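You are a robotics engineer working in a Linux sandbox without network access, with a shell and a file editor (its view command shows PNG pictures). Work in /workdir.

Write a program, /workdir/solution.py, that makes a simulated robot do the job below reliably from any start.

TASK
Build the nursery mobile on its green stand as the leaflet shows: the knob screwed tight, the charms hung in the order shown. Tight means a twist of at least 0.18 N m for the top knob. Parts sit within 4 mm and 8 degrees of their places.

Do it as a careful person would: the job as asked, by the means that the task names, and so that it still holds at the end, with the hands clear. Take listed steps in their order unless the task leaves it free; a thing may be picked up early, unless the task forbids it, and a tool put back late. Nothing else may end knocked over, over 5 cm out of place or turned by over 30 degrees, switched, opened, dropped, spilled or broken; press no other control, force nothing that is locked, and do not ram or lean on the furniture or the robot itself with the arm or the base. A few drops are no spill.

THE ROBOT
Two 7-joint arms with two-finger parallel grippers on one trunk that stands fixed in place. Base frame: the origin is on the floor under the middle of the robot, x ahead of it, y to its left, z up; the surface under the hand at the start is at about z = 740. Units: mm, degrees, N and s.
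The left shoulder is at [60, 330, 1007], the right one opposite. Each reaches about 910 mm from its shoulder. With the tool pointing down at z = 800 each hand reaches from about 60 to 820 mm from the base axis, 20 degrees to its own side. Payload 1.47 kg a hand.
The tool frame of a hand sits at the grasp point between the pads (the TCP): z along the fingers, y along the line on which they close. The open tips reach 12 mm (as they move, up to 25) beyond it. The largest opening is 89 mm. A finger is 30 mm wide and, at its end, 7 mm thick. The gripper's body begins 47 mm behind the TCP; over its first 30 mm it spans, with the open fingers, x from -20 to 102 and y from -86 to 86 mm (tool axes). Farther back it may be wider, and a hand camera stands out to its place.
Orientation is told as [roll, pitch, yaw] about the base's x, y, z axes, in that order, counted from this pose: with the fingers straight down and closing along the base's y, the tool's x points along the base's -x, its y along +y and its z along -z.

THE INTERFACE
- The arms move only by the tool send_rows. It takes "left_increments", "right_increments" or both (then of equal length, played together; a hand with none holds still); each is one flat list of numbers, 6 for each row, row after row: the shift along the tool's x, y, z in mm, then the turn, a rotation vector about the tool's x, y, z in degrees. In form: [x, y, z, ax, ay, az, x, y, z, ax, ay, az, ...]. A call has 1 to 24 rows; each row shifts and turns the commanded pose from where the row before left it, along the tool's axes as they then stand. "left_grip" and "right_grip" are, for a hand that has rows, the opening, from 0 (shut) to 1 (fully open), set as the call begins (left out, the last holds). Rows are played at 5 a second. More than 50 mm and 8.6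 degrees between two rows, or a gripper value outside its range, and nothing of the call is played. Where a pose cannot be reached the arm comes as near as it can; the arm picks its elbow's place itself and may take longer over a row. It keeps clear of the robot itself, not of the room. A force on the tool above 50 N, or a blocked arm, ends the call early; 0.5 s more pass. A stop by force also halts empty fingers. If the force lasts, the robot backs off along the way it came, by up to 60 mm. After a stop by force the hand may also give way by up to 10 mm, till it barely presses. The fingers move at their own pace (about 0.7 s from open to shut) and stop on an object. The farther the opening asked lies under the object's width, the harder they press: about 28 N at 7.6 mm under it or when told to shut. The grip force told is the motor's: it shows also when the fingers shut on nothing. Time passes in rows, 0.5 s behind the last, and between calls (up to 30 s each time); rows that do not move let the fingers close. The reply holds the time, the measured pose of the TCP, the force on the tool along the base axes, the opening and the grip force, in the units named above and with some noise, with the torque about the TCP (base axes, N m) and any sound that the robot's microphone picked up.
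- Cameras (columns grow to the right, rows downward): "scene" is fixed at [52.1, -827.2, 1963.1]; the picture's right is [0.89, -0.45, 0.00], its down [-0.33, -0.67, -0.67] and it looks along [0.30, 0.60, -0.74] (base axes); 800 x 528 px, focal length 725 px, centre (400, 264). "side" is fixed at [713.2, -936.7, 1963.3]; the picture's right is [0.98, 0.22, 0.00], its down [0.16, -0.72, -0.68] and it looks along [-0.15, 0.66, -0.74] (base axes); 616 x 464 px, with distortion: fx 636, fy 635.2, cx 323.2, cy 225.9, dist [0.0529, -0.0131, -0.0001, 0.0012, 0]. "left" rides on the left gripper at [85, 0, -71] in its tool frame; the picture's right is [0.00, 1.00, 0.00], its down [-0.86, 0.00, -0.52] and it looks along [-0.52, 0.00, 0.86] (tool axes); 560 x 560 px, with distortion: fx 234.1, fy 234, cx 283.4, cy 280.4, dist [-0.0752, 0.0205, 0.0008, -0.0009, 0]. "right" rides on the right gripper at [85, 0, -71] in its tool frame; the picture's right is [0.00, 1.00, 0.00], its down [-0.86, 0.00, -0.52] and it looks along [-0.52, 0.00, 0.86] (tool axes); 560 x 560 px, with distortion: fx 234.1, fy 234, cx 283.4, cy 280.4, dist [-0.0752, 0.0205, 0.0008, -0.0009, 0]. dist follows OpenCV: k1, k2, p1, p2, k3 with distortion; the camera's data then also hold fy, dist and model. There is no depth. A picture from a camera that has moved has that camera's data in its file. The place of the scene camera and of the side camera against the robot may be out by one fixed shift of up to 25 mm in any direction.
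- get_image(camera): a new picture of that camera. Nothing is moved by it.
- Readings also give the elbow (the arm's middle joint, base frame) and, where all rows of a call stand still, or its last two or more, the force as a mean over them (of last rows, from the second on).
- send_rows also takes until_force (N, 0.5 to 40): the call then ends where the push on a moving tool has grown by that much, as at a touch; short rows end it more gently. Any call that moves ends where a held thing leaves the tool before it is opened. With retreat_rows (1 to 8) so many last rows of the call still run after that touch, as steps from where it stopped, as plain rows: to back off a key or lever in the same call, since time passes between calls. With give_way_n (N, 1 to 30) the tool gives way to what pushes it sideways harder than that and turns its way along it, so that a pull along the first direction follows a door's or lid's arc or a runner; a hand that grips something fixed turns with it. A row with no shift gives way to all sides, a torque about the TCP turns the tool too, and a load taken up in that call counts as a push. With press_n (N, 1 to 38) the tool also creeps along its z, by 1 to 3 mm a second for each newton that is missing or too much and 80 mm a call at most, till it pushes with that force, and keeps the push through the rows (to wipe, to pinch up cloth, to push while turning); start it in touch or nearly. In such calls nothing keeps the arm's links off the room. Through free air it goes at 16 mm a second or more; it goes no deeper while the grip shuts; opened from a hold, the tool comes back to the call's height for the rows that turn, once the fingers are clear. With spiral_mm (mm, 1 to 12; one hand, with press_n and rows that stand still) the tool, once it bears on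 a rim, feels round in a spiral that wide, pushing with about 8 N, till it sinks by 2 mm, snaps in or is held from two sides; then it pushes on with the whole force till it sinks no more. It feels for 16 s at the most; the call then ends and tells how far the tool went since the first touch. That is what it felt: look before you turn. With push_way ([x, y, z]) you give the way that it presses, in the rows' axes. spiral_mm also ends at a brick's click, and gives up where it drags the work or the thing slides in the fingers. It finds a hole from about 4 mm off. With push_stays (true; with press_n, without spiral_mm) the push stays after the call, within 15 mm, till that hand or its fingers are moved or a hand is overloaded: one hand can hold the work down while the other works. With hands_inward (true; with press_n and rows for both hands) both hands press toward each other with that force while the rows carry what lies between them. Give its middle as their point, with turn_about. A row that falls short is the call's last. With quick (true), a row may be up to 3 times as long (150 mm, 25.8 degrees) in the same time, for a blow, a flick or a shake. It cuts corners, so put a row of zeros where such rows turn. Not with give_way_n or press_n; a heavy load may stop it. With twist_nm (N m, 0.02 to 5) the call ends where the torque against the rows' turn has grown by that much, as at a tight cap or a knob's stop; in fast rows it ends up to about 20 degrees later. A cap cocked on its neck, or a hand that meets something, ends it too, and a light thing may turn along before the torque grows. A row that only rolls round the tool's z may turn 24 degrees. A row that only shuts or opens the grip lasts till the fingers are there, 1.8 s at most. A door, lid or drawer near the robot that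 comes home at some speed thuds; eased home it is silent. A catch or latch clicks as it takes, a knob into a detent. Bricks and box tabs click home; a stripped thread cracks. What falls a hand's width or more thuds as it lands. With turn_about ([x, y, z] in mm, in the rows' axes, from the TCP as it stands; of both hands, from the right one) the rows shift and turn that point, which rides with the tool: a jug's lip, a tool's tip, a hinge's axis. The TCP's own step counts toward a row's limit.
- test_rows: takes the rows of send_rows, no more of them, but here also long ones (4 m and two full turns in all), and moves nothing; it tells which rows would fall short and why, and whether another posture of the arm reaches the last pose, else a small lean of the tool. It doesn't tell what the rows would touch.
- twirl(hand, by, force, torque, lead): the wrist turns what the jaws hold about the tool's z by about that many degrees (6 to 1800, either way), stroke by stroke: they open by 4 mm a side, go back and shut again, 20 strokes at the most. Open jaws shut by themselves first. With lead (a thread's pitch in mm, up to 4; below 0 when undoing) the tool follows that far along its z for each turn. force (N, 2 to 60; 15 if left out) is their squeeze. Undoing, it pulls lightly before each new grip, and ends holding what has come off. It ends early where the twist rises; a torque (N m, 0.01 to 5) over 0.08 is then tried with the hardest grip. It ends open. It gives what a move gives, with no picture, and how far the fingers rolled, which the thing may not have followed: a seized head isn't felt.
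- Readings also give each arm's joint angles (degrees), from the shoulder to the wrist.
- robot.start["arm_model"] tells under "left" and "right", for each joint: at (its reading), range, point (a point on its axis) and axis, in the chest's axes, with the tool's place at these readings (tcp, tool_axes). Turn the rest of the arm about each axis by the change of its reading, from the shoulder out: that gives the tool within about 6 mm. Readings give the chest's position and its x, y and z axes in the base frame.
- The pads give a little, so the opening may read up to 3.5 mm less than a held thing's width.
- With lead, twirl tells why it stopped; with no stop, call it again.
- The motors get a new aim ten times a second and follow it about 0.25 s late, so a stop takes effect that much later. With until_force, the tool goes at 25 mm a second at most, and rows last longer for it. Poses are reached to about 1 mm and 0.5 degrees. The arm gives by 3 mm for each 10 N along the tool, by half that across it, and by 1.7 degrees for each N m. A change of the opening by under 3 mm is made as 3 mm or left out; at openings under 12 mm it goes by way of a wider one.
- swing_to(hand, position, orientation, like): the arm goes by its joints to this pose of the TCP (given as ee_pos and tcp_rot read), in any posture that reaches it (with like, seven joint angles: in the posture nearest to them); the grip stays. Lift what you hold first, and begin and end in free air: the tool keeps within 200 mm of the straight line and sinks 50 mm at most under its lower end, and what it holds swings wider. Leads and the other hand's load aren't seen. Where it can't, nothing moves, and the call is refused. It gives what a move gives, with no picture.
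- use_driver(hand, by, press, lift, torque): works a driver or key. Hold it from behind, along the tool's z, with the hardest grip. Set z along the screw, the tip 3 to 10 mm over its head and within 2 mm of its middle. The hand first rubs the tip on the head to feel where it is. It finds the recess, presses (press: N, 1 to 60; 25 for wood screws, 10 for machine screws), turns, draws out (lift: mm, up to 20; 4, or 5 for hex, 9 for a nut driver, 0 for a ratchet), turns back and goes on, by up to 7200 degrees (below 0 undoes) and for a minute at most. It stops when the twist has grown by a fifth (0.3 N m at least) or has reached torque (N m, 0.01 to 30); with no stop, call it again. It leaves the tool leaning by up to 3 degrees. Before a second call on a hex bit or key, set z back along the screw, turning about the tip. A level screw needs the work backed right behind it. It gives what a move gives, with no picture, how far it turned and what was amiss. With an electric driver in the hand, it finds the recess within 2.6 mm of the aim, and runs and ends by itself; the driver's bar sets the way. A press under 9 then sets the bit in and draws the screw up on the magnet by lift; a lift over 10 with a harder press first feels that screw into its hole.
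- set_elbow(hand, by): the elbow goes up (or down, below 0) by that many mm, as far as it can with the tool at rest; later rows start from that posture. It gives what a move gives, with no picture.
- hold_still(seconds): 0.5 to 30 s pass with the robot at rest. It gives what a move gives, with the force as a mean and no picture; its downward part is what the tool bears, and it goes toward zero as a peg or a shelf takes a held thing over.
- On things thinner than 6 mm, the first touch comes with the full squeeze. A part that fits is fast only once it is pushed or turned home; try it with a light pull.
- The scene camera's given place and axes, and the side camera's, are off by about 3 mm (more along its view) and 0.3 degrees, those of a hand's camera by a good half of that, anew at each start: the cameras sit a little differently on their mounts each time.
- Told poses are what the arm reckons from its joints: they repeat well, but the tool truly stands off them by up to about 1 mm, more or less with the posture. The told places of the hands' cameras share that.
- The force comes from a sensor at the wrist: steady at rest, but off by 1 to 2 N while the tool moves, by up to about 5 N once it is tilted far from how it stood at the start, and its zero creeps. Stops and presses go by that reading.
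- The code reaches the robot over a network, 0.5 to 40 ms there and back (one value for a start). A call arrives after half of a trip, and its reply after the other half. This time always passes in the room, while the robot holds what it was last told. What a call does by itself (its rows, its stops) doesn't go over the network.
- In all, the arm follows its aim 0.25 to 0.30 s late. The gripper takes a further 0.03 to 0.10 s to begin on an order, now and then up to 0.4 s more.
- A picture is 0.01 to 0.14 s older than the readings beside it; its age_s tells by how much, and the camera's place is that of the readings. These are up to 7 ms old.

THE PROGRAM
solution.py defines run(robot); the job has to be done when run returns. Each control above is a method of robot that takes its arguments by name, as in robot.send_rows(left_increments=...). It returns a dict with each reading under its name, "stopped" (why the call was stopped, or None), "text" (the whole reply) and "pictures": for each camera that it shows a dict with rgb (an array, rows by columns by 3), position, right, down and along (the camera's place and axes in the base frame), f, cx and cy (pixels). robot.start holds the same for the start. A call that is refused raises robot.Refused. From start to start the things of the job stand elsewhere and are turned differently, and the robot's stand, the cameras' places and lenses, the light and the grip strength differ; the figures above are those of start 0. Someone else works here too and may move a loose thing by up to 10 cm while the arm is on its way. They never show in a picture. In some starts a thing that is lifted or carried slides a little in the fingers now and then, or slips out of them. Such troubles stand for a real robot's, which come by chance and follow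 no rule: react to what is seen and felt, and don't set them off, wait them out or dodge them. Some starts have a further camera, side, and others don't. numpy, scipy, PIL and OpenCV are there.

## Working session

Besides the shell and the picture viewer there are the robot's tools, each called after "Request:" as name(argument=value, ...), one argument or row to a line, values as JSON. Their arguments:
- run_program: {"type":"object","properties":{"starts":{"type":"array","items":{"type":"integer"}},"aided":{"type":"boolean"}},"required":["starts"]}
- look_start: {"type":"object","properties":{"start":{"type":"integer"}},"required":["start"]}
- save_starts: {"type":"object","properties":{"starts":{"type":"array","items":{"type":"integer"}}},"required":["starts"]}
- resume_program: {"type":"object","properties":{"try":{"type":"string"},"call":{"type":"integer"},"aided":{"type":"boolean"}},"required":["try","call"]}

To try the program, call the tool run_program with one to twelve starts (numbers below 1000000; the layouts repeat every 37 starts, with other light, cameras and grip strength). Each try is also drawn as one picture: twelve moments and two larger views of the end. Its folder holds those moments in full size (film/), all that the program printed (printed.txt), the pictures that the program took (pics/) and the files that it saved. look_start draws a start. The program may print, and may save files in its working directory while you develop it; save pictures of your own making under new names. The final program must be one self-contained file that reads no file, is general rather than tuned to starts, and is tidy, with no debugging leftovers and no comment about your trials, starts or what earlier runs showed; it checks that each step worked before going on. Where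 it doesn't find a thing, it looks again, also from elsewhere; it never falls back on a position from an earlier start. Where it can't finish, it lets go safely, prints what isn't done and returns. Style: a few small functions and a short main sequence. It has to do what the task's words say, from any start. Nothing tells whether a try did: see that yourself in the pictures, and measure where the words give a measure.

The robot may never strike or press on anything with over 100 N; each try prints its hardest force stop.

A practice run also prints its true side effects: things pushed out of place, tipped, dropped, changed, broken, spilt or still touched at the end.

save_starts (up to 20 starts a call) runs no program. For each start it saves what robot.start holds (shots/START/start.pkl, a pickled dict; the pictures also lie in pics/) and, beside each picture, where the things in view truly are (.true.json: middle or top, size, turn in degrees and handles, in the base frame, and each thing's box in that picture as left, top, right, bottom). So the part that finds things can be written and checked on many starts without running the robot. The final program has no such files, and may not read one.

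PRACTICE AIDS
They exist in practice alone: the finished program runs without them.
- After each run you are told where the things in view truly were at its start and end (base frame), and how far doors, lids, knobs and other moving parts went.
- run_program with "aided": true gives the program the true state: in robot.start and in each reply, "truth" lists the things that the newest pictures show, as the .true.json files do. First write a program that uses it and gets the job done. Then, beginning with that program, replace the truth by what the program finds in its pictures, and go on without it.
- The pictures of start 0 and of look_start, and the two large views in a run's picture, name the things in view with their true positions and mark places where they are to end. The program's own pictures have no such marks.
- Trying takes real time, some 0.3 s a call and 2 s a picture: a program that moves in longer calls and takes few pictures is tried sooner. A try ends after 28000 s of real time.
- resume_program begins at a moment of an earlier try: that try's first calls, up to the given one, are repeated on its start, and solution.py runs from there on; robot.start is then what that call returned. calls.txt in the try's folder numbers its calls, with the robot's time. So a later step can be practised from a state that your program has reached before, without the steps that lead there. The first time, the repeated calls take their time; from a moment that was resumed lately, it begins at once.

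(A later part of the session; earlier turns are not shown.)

```bash
cd /workdir && wc -l dev/p*.py && cat dev/p1_geometry.py dev/p2_parts.py
```

```text
  190 dev/p1_geometry.py
   97 dev/p2_parts.py
  219 dev/p3_vision.py
  165 dev/p4_hands.py
  266 dev/p5_bench.py
  177 dev/p6_plan.py
  370 dev/p7_steps.py
 1484 total
"""Builds the nursery mobile: hub on the post, four arms, top knob, four charms.

Things are found with the hand cameras: a colour template gives a first guess and the edges of a
3-D model refine it. Poses are 4 x 4 matrices in the base frame; units are mm, degrees and N.
"""
from collections import namedtuple
from contextlib import suppress
from functools import lru_cache
from itertools import product
from operator import itemgetter

import cv2
import numpy as np
from scipy.spatial import ConvexHull
from scipy.spatial.transform import Rotation

TABLE = 740.0
inv, norm = np.linalg.inv, np.linalg.norm


class Trouble(Exception):
    """A step did not work out."""


# ---------------------------------------------------------------- poses

def frame(x=0.0, y=0.0, z=0.0, yaw=0.0, pitch=0.0, roll=0.0):
    angles = np.radians([yaw, pitch, roll])
    (cy, cp, cr), (sy, sp, sr) = np.cos(angles), np.sin(angles)
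    return np.array([[cy * cp, cy * sp * sr - sy * cr, cy * sp * cr + sy * sr, x],
                     [sy * cp, sy * sp * sr + cy * cr, sy * sp * cr - cy * sr, y],
                     [-sp, cp * sr, cp * cr, z], [0, 0, 0, 1]])


def tool(x, y, z, heading=0.0, lean=0.0):
    """Tool pose with the camera's side towards heading and the fingers leaning that way."""
    return frame(x, y, z, heading, -lean, 180)


def aimed(point, direction):
    """A pose at a point with its z along a direction."""
    return frame(*point, bearing(direction), np.degrees(np.arctan2(norm(direction[:2]), direction[2])))


def apply(pose, points):
    return np.asarray(points, float) @ pose[:3, :3].T + pose[:3, 3]


def raised(pose, by, slope=(0, 0)):
    return frame(by * slope[0], by * slope[1], by) @ pose


def at_height(pose, z):
    return raised(pose, z - pose[2, 3])


def yaw_of(pose):
    """Heading of a frame, read from its y axis so that a pitch leaves it unchanged."""
    return np.degrees(np.arctan2(-pose[0, 1], pose[1, 1]))


def level(pose):
    return frame(*pose[:3, 3], yaw_of(pose))


def squared(pose):
    """The pose of a square bar with its roll rounded to the side that it lies on."""
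    roll = bearing(pose[2, :0:-1])
    return pose @ frame(roll=-wrap(roll, 90))


def bearing(vector):
    return np.degrees(np.arctan2(vector[1], vector[0]))


def wrap(angle, period=360.0):
    return (angle + period / 2) % period - period / 2


def distance(a, b):
    return norm(a[:3, 3] - b[:3, 3])


def turn_between(a, b):
    """The turn from pose a to pose b as a rotation vector in a's axes."""
    return Rotation.from_matrix(a[:3, :3].T @ b[:3, :3]).as_rotvec(degrees=True)


def tilt_of(pose):
    return np.degrees(np.arccos(np.clip(pose[2, 2], -1, 1)))


def nudged(pose, change, axes):
    """The pose shifted and turned about its own origin by six numbers given in these axes."""
    new = pose.copy()
    new[:3, :3] = Rotation.from_rotvec(axes @ change[3:], degrees=True).as_matrix() @ pose[:3, :3]
    new[:3, 3] += axes @ change[:3]
    return new


# ---------------------------------------------------------------- shapes

def box(xs, ys, zs):
    """All points with these coordinates: a box's corners, or a grid."""
    return np.stack(np.meshgrid(xs, ys, zs, indexing='ij'), -1).reshape(-1, 3).astype(float)


def circle(radius, x=0.0, y=0.0, count=20):
    a = np.arange(count) * 2 * np.pi / count
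    return np.c_[x + radius * np.cos(a), y + radius * np.sin(a)]


def lathe(*profile):
    """Convex solid of revolution about z from (radius, height) pairs."""
    count = int(np.clip(2.5 * max(r for r, _ in profile), 16, 48))
    return np.vstack([np.c_[circle(r, count=count), np.full(count, z)] for r, z in profile])


def hull_edges(solid, spacing):
    """Rows of point, tangent and the two face normals, sampled along a solid's edges."""
    hull = ConvexHull(solid)
    normals = hull.equations[:, :3]
    rows = []
    for i, neighbours in enumerate(hull.neighbors):
        for k, j in enumerate(neighbours):
            if j > i and normals[i] @ normals[j] < 0.99999:
                a, b = solid[np.delete(hull.simplices[i], k)]
                count = max(1, round(norm(b - a) / spacing))
                rows += [np.r_[a + (b - a) * (s + 0.5) / count, (b - a) / norm(b - a), normals[i], normals[j]]
                         for s in range(count)]
    return np.array(rows).reshape(-1, 4, 3)


class Shape:
    """A union of convex solids, with flat marks on it, sampled along its edges and inside."""

    def __init__(self, solids, marks=(), spacing=2.5):
        self.solids = list(solids)
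        self.planes = [np.unique(ConvexHull(s).equations.round(5), axis=0) for s in self.solids]
        edges = [self.exposed(hull_edges(s, spacing), k) for k, s in enumerate(self.solids)]
        self.edges = np.vstack(edges + [hull_edges(m, spacing) for m in marks])
        self.skin = self.edges[::1 + len(self.edges) // 400, 0]
        corners = np.vstack(self.solids)
        grid = box(*np.linspace(corners.min(0), corners.max(0), 24).T)
        self.core = grid[self.gaps(grid) < -1.5][::3]

    def exposed(self, edges, own):
        """Drops the seams, where one of an edge's faces lies against another solid."""
        point, _, a, b = edges.transpose(1, 0, 2)
        buried = np.zeros(len(edges), bool)
        for k, planes in enumerate(self.planes):
            for probe in (point + 0.3 * a - 0.2 * b, point + 0.3 * b - 0.2 * a):
                buried |= (k != own) & (probe @ planes[:, :3].T + planes[:, 3] < 0).all(1)
        return edges[~buried]

    def gaps(self, points):
        """About how far each point lies outside the shape."""
        return np.min([(points @ planes[:, :3].T + planes[:, 3]).max(1) for planes in self.planes], axis=0)

    def hides(self, points, eye, margin):
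        """Which points are hidden from the eye by the solids, grown by margin."""
        hidden = np.zeros(len(points), bool)
        for planes in self.planes:
            start = points @ planes[:, :3].T + planes[:, 3] - margin
            rate = (eye - points) @ planes[:, :3].T
            crossing = -start / np.where(abs(rate) < 1e-9, 1e-9, rate)
            enters = np.where(rate < 0, crossing, 0).max(1).clip(0)
            leaves = np.where(rate >= 0, crossing, 1).min(1).clip(None, 1)
            hidden |= enters < leaves
        return hidden

    def outline(self, eye):
        """Points and tangents of the creases and contours that the eye sees."""
        point, tangent, a, b = self.edges.transpose(1, 0, 2)
        front_a, front_b = (((eye - point) * n).sum(1) > 0 for n in (a, b))
        keep = (front_a != front_b) | (front_a & ((a * b).sum(1) < 0.8))
        point, tangent = point[keep], tangent[keep]
        keep = ~self.hides(point, eye, -0.25)
        return point[keep], tangent[keep]


def gap(shape, pose, others):
    """The least room between a placed shape and other (shape, pose) pairs."""
    least = np.inf
    for other, place in others:
        relative = inv(place) @ pose
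        least = min(least, other.gaps(apply(relative, shape.skin)).min(),
                    shape.gaps(apply(inv(relative), other.skin)).min())
    return least


# ---------------------------------------------------------------- the kit and the gripper

def hole(x, y, half):
    return box((x - half, x + half), (y - half, y + half), (21.95, 22.05))


def arm_solids():
    solids = [box((-7, 88), (-6, 6), (0, 8)), box((88, 96), (-12, 12), (0, 8)), box((-4, 4), (-4, 4), (-17, 0))]
    for s in (-1, 1):
        lip = [(114, 2.5 * s), (114, 12 * s), (120, 12 * s), (120, 6 * s)]
        solids += [box((96, 114), (2.5 * s, 12 * s), (0, 8)),
                   np.array([(x, y, z) for x, y in lip for z in (0, 11)], float)]
    return solids


def star_pieces():
    outer, inner = circle(29, count=10)[:, ::-1], circle(14.5, count=10)[:, ::-1]
    return [np.array([(0, 0), inner[k - 1], outer[k], inner[k + 1]]) + (0, -67) for k in range(0, 10, 2)]


def moon_pieces():
    t = np.linspace(-1, 1, 11)
    outer = 25 * np.c_[np.cos(2.12 * t), np.sin(2.12 * t)] + (-6, -69)
    inner = 21.5 * np.c_[np.cos(1.46 * t), np.sin(1.46 * t)] + (-21.5, -69)
    return [np.r_[outer[k:k + 2], inner[k:k + 2]] for k in range(10)]


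def charm_shape(pieces):
    """Bead, stem and the 8 mm plate, whose convex pieces are given as (y, z) outlines."""
    plate = [np.array([(x, y, z) for x in (-4, 4) for y, z in piece]) for piece in pieces]
    return Shape([*BEAD.solids, lathe((1.5, -46), (1.5, 0)), *plate])


def tip_reach(opening):
    """How far the fingertips stand beyond the TCP; the fingers swing on 55 mm links."""
    return np.sqrt(55 ** 2 - (opening / 2 - 8.5) ** 2) - 30


def pads_at(corner, width, lean):
    """The tool's pose with the fingers closed to a width and the pads' lowest corner at a level frame."""
    return corner @ tool(lean / 5 - 15, 0, 0, 0, lean) @ frame(15, 0, -tip_reach(width))


@lru_cache(maxsize=None)
def fingers_only(opening):
    tip, half = tip_reach(opening), opening / 2
    return Shape([box((-16, 16), (s * half, s * (half + 7)), (tip - 36, tip)) for s in (-1, 1)]
                 + [box((-14, 14), (s * (half + 2), s * (half + 24)), (-47, tip - 30)) for s in (-1, 1)], spacing=8)


@lru_cache(maxsize=None)
def gripper(opening):
    """Fingers, body, wrist and camera in the tool frame."""
    half = opening / 2 + 42
    return Shape([*fingers_only(opening).solids, box((-20, 20), (-half, half), (-77, -47)),
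                  box((-40, 40), (-56, 56), (-250, -70)), box((40, 112), (-25, 25), (-120, -47))], spacing=8)


def open_finger_edges():
    """The edges of the open fingers that stand out against the table, as thin wires."""
    edges = [((-12, 44.45, 10.2), (12, 44.45, 10.2)), ((-14, 44.45, -20), (-14, 44.45, 8)),
             ((16, 51.45, -3), (16, 51.45, 10)), ((16, 47, 11.3), (16, 50.5, 11.3))]
    speck = box(*[(-0.02, 0.02)] * 3)
    return Shape(np.r_[speck + a, speck + b] * (1, s, 1) for a, b in edges for s in (-1, 1))


STAND = Shape([lathe((75, 0), (75, 20), (74.3, 22), (73, 23.3), (71, 24)), lathe((8, 24), (8, 137)),
               lathe((8, 137), (13, 145), (13, 150)), lathe((5, 150), (5, 170), (4, 171)),
               lathe((4, 171), (4, 187.5), (3, 189))])
POST = Shape(STAND.solids[2:], spacing=1.5)
HUB = Shape([box((-28, 28), (-28, 28), (0, 22))], [hole(0, 0, 5.3)] + [hole(x, y, 4.3) for x, y in circle(18, count=4)])
ARM = Shape(arm_solids())
KNOB = Shape([lathe((25, 0), (25, 7)), lathe((14, 7), (14, 25), (8, 31))])
BEAD = Shape([lathe((6, 0), (7, 0.3), (7.7, 1), (8, 2), (8, 16), (7.7, 17), (7, 17.7), (6, 18))])
CHARMS = {'heart': charm_shape([np.r_[circle(14, y, -60), [(0, -93)]] for y in (-12, 12)]),
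          'moon': charm_shape(moon_pieces()),
          'cloud': charm_shape([circle(16, 0, -61), circle(13, -17, -70),
                                np.r_[circle(12, 18, -72), circle(12, -16, -72)]]),
          'star': charm_shape(star_pieces())}
SLOTS = (99, 33, -33, -99)                     # where the charms hang along their rack
BEAD_ROW = Shape(BEAD.solids[0] + (0, y, 0) for y in SLOTS)
LEAFLET = Shape([np.r_[box((0, 20), (-210, 210), [0]), box([20], (-210, 210), [40])],
                 np.r_[box((20, 134), (-210, 210), [0]), box([20], (-210, 210), [40]), box([134], (-210, 210), [265])]],
                spacing=10)
RACK = Shape([box((-55, 35), (-135, 135), (-125, -110)), box((15, 31), (-120, 120), (-110, 3)),
              box((-18, 15), (-111, 111), (-8, 3))], spacing=10)
BOARD = Shape([box((-75, 75), (-100, 100), (0, 22))], spacing=10)
WALL = Shape([box((0, 1200), (0, 100), (0, 800))], spacing=100)

SOCKET, HOOK = frame(18, 0, 22), frame(102, 0, 8)    # an arm on the hub, a charm on an arm
HUB_SEAT, KNOB_START, KNOB_SEAT = frame(z=150), frame(z=188), frame(z=180)    # on the stand

# Colours as the logarithms of red and blue over green, counted from those of the table's wood.
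COLOURS = {'wood': [(0, 0), (-0.06, -0.1)], 'green': [(-0.33, 0.17), (-0.42, 0.09)], 'white': [(-0.18, 0.24)],
           'heart': [(0.24, 0.46)], 'moon': [(0.16, -0.36)], 'cloud': [(-0.59, 0.6)], 'star': [(-0.07, -0.55)]}
```

```bash
cd /workdir && cat dev/p3_vision.py dev/p4_hands.py
```

```text
# ---------------------------------------------------------------- vision

CAMERA = frame(85, 0, -71) @ frame(pitch=-31.13) @ frame(yaw=90)    # the hand camera in the tool frame


class View:
    """A hand camera's picture, its pose, and the things known to stand in front of it."""

    def __init__(self, picture, opening, offset=np.zeros(3), wood=None):
        self.eye = frame(*picture['position'])
        axes = np.array([picture['right'], picture['down'], picture['along']]).T
        self.eye[:3, :3] = Rotation.from_matrix(axes).as_matrix()
        self.tool = self.eye @ inv(CAMERA)
        self.eye[:3, 3] += self.tool[:3, :3] @ offset
        self.focal = np.array([picture['f'], picture.get('fy', picture['f'])])
        self.centre = np.array([picture['cx'], picture['cy']])
        self.distortion = picture.get('dist', np.zeros(5))
        self.rgb = cv2.GaussianBlur(picture['rgb'].astype(np.float32) / 255, (0, 0), 0.7)
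        self.lab = cv2.cvtColor(self.rgb, cv2.COLOR_RGB2Lab)
        self.near = [(fingers_only(round(opening)), self.tool)]
        self.wood = self.table_colour() if wood is None else wood
        red, green, blue = np.moveaxis(np.log(self.rgb + 0.01) - self.wood, -1, 0)
        misfit = [np.min([np.hypot(red - green - r, blue - green - b) for r, b in shades], axis=0)
                  for shades in COLOURS.values()]
        self.labels = np.where(green > -0.75, np.argmin(misfit, axis=0), -1)

    def project(self, points):
        local = (points - self.eye[:3, 3]) @ self.eye[:3, :3]
        x, y = np.moveaxis(local[..., :2] / np.maximum(local[..., 2:], 1e-3), -1, 0).clip(-3, 3)
        k1, k2, p1, p2, k3 = self.distortion
        r = x * x + y * y
        gain = 1 + r * (k1 + r * (k2 + r * k3))
        return np.stack([x * gain + 2 * p1 * x * y + p2 * (r + 2 * x * x),
                         y * gain + p1 * (r + 2 * y * y) + 2 * p2 * x * y], -1) * self.focal + self.centre

    def shows(self, points, covers=()):
        """Which points lie in the picture, above the gripper's body and behind nothing known."""
        u, v = self.project(points).T
        seen = (u > 6) & (u < self.rgb.shape[1] - 6) & (v > 6) & (v < self.centre[1] + 0.66 * self.focal[1])
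        for shape, pose in [*self.near, *covers]:
            back = inv(pose)
            seen[seen] = ~shape.hides(apply(back, points[seen]), apply(back, self.eye[:3, 3]), 1.0)
        return seen

    def pixels(self, image, points):
        u, v = self.project(points).round().astype(int).T
        return image[v.clip(0, len(image) - 1), u.clip(0, image.shape[1] - 1)]

    def table_colour(self):
        points = box(np.arange(500, 700, 5), np.arange(-500, 500, 5), [TABLE])
        return np.log(np.median(self.pixels(self.rgb, points[self.shows(points)]), axis=0) + 0.01)

    def coloured(self, points, colour, covers=()):
        """Which points are seen in this colour, or in one of several named in a string."""
        hit = np.isin(self.pixels(self.labels, points), [list(COLOURS).index(c) for c in colour.split()])
        hit[hit] = self.shows(points[hit], covers)
        return hit

    def outline(self, shape, pose, covers):
        """The points and tangents of a shape's edges that the picture shows, unless they are too few."""
        points, tangents = shape.outline(apply(inv(pose), self.eye[:3, 3]))
        seen = self.shows(apply(pose, points), covers)
        return (points[seen], tangents[seen]) if seen.sum() >= max(10, 0.2 * len(points)) else None

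    def edge_offsets(self, points, tangents, spread):
        """For model edge samples: pixels, their normals, offsets to the picture's edges and their contrast."""
        pixel = self.project(points)
        along = self.project(points + 0.5 * tangents) - pixel
        along /= norm(along, axis=1, keepdims=True) + 1e-9
        normal = along[:, ::-1] * (1, -1)
        steps = np.arange(-2 * spread - 2, 2 * spread + 2.1, 0.5)
        profile = 0
        for side in (-1, 0, 1):
            grid = ((pixel + side * along)[:, None] + steps[:, None] * normal[:, None]).astype(np.float32)
            profile = profile + cv2.remap(self.lab, grid, None, cv2.INTER_CUBIC) / 3
        slope = norm(profile[:, 3:] - profile[:, :-3], axis=2) / 1.5
        before, middle, after = slope[:, :-2], slope[:, 1:-1], slope[:, 2:]
        where = steps[1:-4] + 0.75 + 0.25 * (before - after) / np.minimum(before - 2 * middle + after, -1e-6)
        merit = ((middle >= before) & (middle > after)) * np.tanh(middle / 6) * np.exp(-(where / spread) ** 2 / 2)
        best = np.arange(len(points)), merit.argmax(1)
        return pixel, normal, where[best].clip(-20, 20), middle[best] * (merit[best] > 0)


def fit(views, shape, guess, doubt, axes=np.eye(3), covers=(), spread=4.0):
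    """Moves a shape from a guess, doubted by six deviations, onto the pictures' edges.

    Returns the share of its visible edges that the pictures bear out, and the pose.
    """
    change, support = np.zeros(6), 0.0
    stiffness = np.diag(1 / np.maximum(doubt, 1e-3) ** 2)
    for step, width in enumerate(np.geomspace(spread, 1.0, 9)):
        pose = nudged(guess, change, axes)
        if step % 3 == 0:
            outlines = [(view, *edges) for view in views if (edges := view.outline(shape, pose, covers))]
            if not outlines:
                return 0.0, guess
        probes = [nudged(guess, change + d, axes) for d in 0.1 * np.eye(6)]
        rows = []
        for view, points, tangents in outlines:
            pixel, normal, offset, contrast = view.edge_offsets(apply(pose, points), tangents @ pose[:3, :3].T, width)
            rows.append([offset, contrast, *(10 * ((view.project(apply(p, points)) - pixel) * normal).sum(1) for p in probes)])
        offset, contrast, *slopes = np.hstack(rows)
        weight = np.tanh(contrast / 6) / (1 + (offset / width * 2) ** 2) * 300 / max(len(offset), 40)
        pull = slopes * weight
        change += np.linalg.solve(pull @ np.transpose(slopes) + stiffness, pull @ offset - stiffness @ change)
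        support = np.mean((contrast > 1.5) & (abs(offset) < 1.0))
    return support, nudged(guess, change, axes)


def colour_share(views, points, colour, covers):
    """How much of what the views show of these points has the colour."""
    return (sum(view.coloured(points, colour, covers).sum() for view in views)
            / max(sum(view.shows(points, covers).sum() for view in views), 1))


def match(views, shape, colour, guess, doubt, axes=np.eye(3), covers=(), spread=4.0):
    """Fits a shape and scores it from 0 to 1 by its edges and its colour; returns (score, pose)."""
    support, pose = fit(views, shape, guess, doubt, axes, covers, spread)
    return support * min(1.0, colour_share(views, apply(pose, shape.core), colour, covers) / 0.8), pose


def best_of(trials, enough):
    """The best (score, pose) of a series, which is cut short by one that is good enough."""
    best = 0.0, None
    for trial in trials:
        if best[1] is None or trial[0] > best[0] + 0.03:
            best = trial
        if best[0] > enough:
            break
    return best


def apart(matches, shape):
    """The (score, pose) pairs that are the best at their places, the best first."""
    kept, middle = [], shape.core.mean(0)
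    for score, pose in sorted(matches, key=itemgetter(0), reverse=True):
        if all(norm(apply(pose, middle) - apply(other, middle)) > 30 for _, other in kept):
            kept.append((score, pose))
    return kept


def template(solids, half, cell):
    """A kernel that rewards the solids' footprint and charges for a band around it."""
    inside = np.zeros((2 * half + 1, 2 * half + 1), np.uint8)
    for solid in solids:
        cv2.fillConvexPoly(inside, cv2.convexHull((solid[:, 1::-1] / cell + half).round().astype(np.int32)), 1)
    around = cv2.dilate(inside, np.ones((9, 9), np.uint8)) - inside
    return inside / inside.sum() - around / around.sum()


def guesses(view, shape, colour, rests, area, covers=(), count=3, cell=2.5):
    """Poses where a shape, in one of its rests, best matches a patch of its colour.

    The rests are poses over the origin at one height; area is (x0, x1, y0, y1).
    """
    height = apply(rests[0], shape.solids[0])[:, 2].mean()
    layers = [[s for s in (apply(rest, s) for s in shape.solids) if abs(s[:, 2].mean() - height) < 25] for rest in rests]
    half = int(norm(np.vstack(layers[0])[:, :2], axis=1).max() / cell) + 6
    xs, ys = (np.arange(low - half * cell, high + half * cell, cell) for low, high in (area[:2], area[2:]))
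    patch = view.coloured(box(xs, ys, [height]), colour, covers).reshape(len(xs), len(ys)).astype(np.float32)
    scores = [cv2.filter2D(patch, -1, template(solids, half, cell))[half:-half, half:-half] for solids in layers]
    best, which = np.max(scores, axis=0), np.argmax(scores, axis=0)
    xs, ys, poses = xs[half:-half], ys[half:-half], []
    while len(poses) < count and best.max() > 0.15:
        i, j = np.unravel_index(best.argmax(), best.shape)
        poses.append(frame(xs[i], ys[j]) @ rests[which[i, j]])
        best[np.hypot(xs[:, None] - xs[i], ys - ys[j]) < 16] = 0
    return poses


def colour_field(views, colour, covers, area):
    """A function that tells for points in space how much the views see a patch of the colour there."""
    xs, ys = np.arange(area[0], area[1], 2), np.arange(area[2], area[3], 2)
    patches = []
    for view in views:
        patch = view.coloured(box(xs, ys, [TABLE]), colour, covers).reshape(len(xs), -1).astype(np.float32)
        patches.append(np.pad(cv2.GaussianBlur(patch, (0, 0), 1.5) - cv2.blur(patch, (61, 61)), 1))

    def field(points):
        total = 0
        for view, patch in zip(views, patches):
            eye = view.eye[:3, 3]
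            reach = (eye[2] - TABLE) / (eye[2] - points[..., 2])
            i, j = (((eye[k] + (points[..., k] - eye[k]) * reach - area[2 * k]) / 2 + 1.5).astype(int) for k in (0, 1))
            total = total + patch[i.clip(0, len(xs) + 1), j.clip(0, len(ys) + 1)]
        return total - np.maximum(TABLE + 1 - points[..., 2], 0)

    return field


def tumbled_guesses(field, shape, area, count=30):
    """Poses, turned any way at all, in which a shape best fills a colour field; found by climbing from random ones."""
    rng = np.random.default_rng(0)
    middle = shape.core.mean(0)
    core = rng.choice(shape.core - middle, 80)

    def placed(turns, places):
        return core @ turns.transpose(0, 2, 1) + places[:, None]

    seeds = rng.uniform((area[0], area[2], TABLE), (area[1], area[3], 945), (1000000, 3))
    seeds = seeds[np.argsort(-field(seeds))[:400]]
    turns = Rotation.random(30000, rng).as_matrix()
    places = rng.choice(seeds, len(turns)) - np.einsum('nij,nj->ni', turns, rng.choice(core, len(turns)))
    scores = field(placed(turns, places)).mean(1)
    turns, places, scores = (values[np.argsort(-scores)[:300]] for values in (turns, places, scores))
    for step in np.geomspace(8, 1, 150):
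        twist = rng.normal(0, step, places.shape) * 40 / np.sqrt(core.var(0).sum() - core.var(0))
        new_turns = turns @ Rotation.from_rotvec(twist, degrees=True).as_matrix()
        new_places = places + rng.normal(0, step / 2, places.shape)
        new_scores = field(placed(new_turns, new_places)).mean(1)
        gains = new_scores > scores
        turns[gains], places[gains], scores[gains] = new_turns[gains], new_places[gains], new_scores[gains]
    points, poses = placed(turns, places), []
    while len(poses) < count and scores.max() > 0.3:
        k = scores.argmax()
        poses.append(np.vstack([np.c_[turns[k], places[k] - turns[k] @ middle], (0, 0, 0, 1)]))
        scores[norm(points - points[k], axis=2).max(1) < 7] = 0
    return poses


# ---------------------------------------------------------------- the hands

CLEAR = 965.0       # the height at which fingers and loads pass over the work
UP = (0, 0)         # a slope is the sideways shift for each millimetre of rise

# A grasp is the tool's pose in the part's frame; with a proper one the part can be mounted.
Grasp = namedtuple('Grasp', 'pose width opening proper')


def excess(value, easy, limit):
    """A cost that is 0 up to the easy value, 1 at the limit, and steep beyond it."""
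    share = max(0.0, (value - easy) / (limit - easy))
    return share ** 2 + 15 * max(0.0, share - 1)


def heading_of(pose):
    """Where the camera's side of the tool points once the tool is swung upright."""
    return bearing((pose[0, 0] - pose[1, 1], pose[1, 0] + pose[0, 1]))


def lean_of(pose):
    return 180 - tilt_of(pose)


def rows_between(start, goal, pace):
    """The rows of a straight move with an even turn."""
    turn = turn_between(start, goal)
    count = int(max(distance(start, goal) / pace, norm(turn) / 8)) + 1
    shift = apply(inv(start), goal[:3, 3]) / count
    return [np.r_[Rotation.from_rotvec(-turn * k / count, degrees=True).apply(shift), turn / count]
            for k in range(count)]


class Hand:
    """One arm with its gripper and its camera; load is the part it holds, at held in the tool frame."""

    def __init__(self, robot, side):
        self.robot, self.side, self.sign = robot, side, 1 if side == 'left' else -1
        self.shoulder = np.add(robot.start['chest position'], (60, 330 * self.sign, 0))
        self.offset, self.wood = np.zeros(3), None
        self.load = self.held = self.grasp = None
        self.way_out = UP
        self.note(robot.start)

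    def note(self, reply):
        position, angles = reply[f'{self.side}_ee_pos'], reply[f'{self.side}_tcp_rot']
        self.pose = frame(*position, *angles[::-1]) @ np.diag([-1.0, 1, -1, 1])
        self.opening, self.stopped = reply[f'{self.side}_gripper_width'], reply.get('stopped')
        self.elbow = np.array(reply[f'{self.side}_elbow'])

    def azimuth(self, pose):
        return bearing(pose[:3, 3] - self.shoulder)

    def twist(self, pose):
        """About where the last joint stands at a pose."""
        azimuth = self.azimuth(pose)
        sideways = np.degrees(np.arcsin(np.clip(pose[:3, 2] @ frame(yaw=azimuth)[:3, 1], -1, 1)))
        return wrap(heading_of(pose) - azimuth + 0.9 * sideways)

    def effort(self, pose):
        """0 for an easy pose; 1 near the end of the arm's reach or of the wrist's travel."""
        wrist = pose[:3, 3] - 247 * pose[:3, 2] - self.shoulder
        along = wrist @ pose[:3, 2]
        stretch = np.hypot(along, np.sqrt(wrist @ wrist - along ** 2) - 76)
        return excess(stretch, 600, 638) + excess(-stretch, -280, -220) + excess(abs(self.twist(pose)), 130, 160)

    def holds(self, width):
        return max(width - 5, width / 3) < self.opening < width + 5

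    def send(self, rows, **options):
        self.note(self.robot.send_rows(**{f'{self.side}_increments': np.ravel(rows).tolist()}, **options))
        if self.load and self.opening < self.grasp.width and not self.holds(self.grasp.width):
            part, self.load = self.load, None
            part.last_seen = self.pose[:3, 3]
            raise Trouble(f'the {part.name} has slipped out of the fingers')

    def grip(self, opening):
        self.send(np.zeros(6), **{f'{self.side}_grip': min(opening / 89, 1.0)})

    def move(self, *goals, pace=40.0, **options):
        """Goes straight through the goals; tells whether it got there without a stop."""
        rows = [row for a, b in zip((self.pose, *goals), goals) for row in rows_between(a, b, pace)]
        for k in range(0, len(rows), 24):
            self.send(rows[k:k + 24], **options)
            if self.stopped:
                return False
        return True

    def settle(self, goal, within=0.4):
        """Takes out what is left of the way to a near goal."""
        for _ in range(4):
            if distance(self.pose, goal) < within and norm(turn_between(self.pose, goal)) < within:
                return
            if not self.move(goal, pace=20):
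                break
        if distance(self.pose, goal) > within + 2 or norm(turn_between(self.pose, goal)) > within + 3:
            raise Trouble(f'the {self.side} hand cannot reach its place')

    def feel(self, goal, force=6.0, within=1.0):
        """Goes gently to a goal that should be free."""
        if not self.move(goal, pace=10, until_force=force):
            raise Trouble(f'the {self.side} hand met something on its way')
        self.settle(goal, within)

    def headroom(self, pose):
        """How far over the work the gripper and the load are at a pose."""
        points = gripper(round(self.opening)).skin
        if self.load:
            points = np.r_[points, apply(self.held, self.load.shape.skin)]
        return apply(pose, points)[:, 2].min() - CLEAR

    def above(self, pose, slope=UP):
        return raised(pose, -self.headroom(pose), slope)

    def travel(self, goal):
        """Rises clear of the work and goes to a pose up there, the way round that the wrist allows."""
        if self.headroom(self.pose) < -3 and not self.move(self.above(self.pose, self.way_out), pace=25):
            raise Trouble(f'the {self.side} hand is caught')
        self.way_out = UP
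        middle = (self.pose + goal) / 2
        middle = aimed(middle[:3, 3], middle[:3, 2])
        middle = middle @ frame(yaw=self.twist(middle) - (self.twist(self.pose) + self.twist(goal)) / 2)
        if not self.move(raised(middle, max(0, -self.headroom(middle))), goal):
            raise Trouble(f'the {self.side} hand met something on its way')
        if abs(apply(inv(frame(*self.shoulder, self.azimuth(goal))), self.elbow)[1]) > 70 and lean_of(goal) < 55:
            self.note(self.robot.set_elbow(hand=self.side, by=200))
        self.settle(goal, within=4)

    def swing(self, goal):
        """Goes by the joints to a pose ahead of the shoulder, with the elbow up."""
        turn = Rotation.from_matrix(goal[:3, :3] * (-1, 1, -1)).as_euler('xyz', degrees=True)
        self.note(self.robot.swing_to(hand=self.side, position=goal[:3, 3].tolist(), orientation=turn.tolist(),
                                      like=[0, -10, 0, 125, 0, 45, 0]))

    def picture(self):
        return self.robot.get_image(camera=self.side)['pictures'][self.side]

    def look(self, at_load=False):
        view = View(self.picture(), self.opening, self.offset, self.wood)
        if self.load and not at_load:
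            view.near.append((self.load.shape, view.tool @ self.held))
        return view

    def calibrate(self):
        """Takes the camera's true place from the open fingers and its colour cast from the table."""
        view = View(self.picture(), self.opening)
        view.near, self.wood = [], view.wood
        support, pose = fit([view], open_finger_edges(), view.tool, [3, 3, 3, 0, 0, 0], view.tool[:3, :3], spread=7)
        if support > 0.6:
            self.offset = -apply(inv(view.tool), pose[:3, 3])
        return support > 0.6

    def look_at(self, pose, point):
        """Looks from above, with the tool turned as in pose, at a point beside the fingers."""
        pose = self.above(pose)
        eye = pose @ CAMERA
        options = []
        for side, up in product((-0.35, 0.35), (0.12, 0.45)):
            ray = eye[:3, :3] @ (side, -up, 1)
            place = frame(*(point - eye[:3, 3] - ray * (point[2] - eye[2, 3]) / ray[2])) @ pose
            options.append((self.effort(place) + 2 * up + abs(place[1, 3]) / 2000, place))
        self.travel(min(options, key=itemgetter(0))[1])
        return self.look()
```

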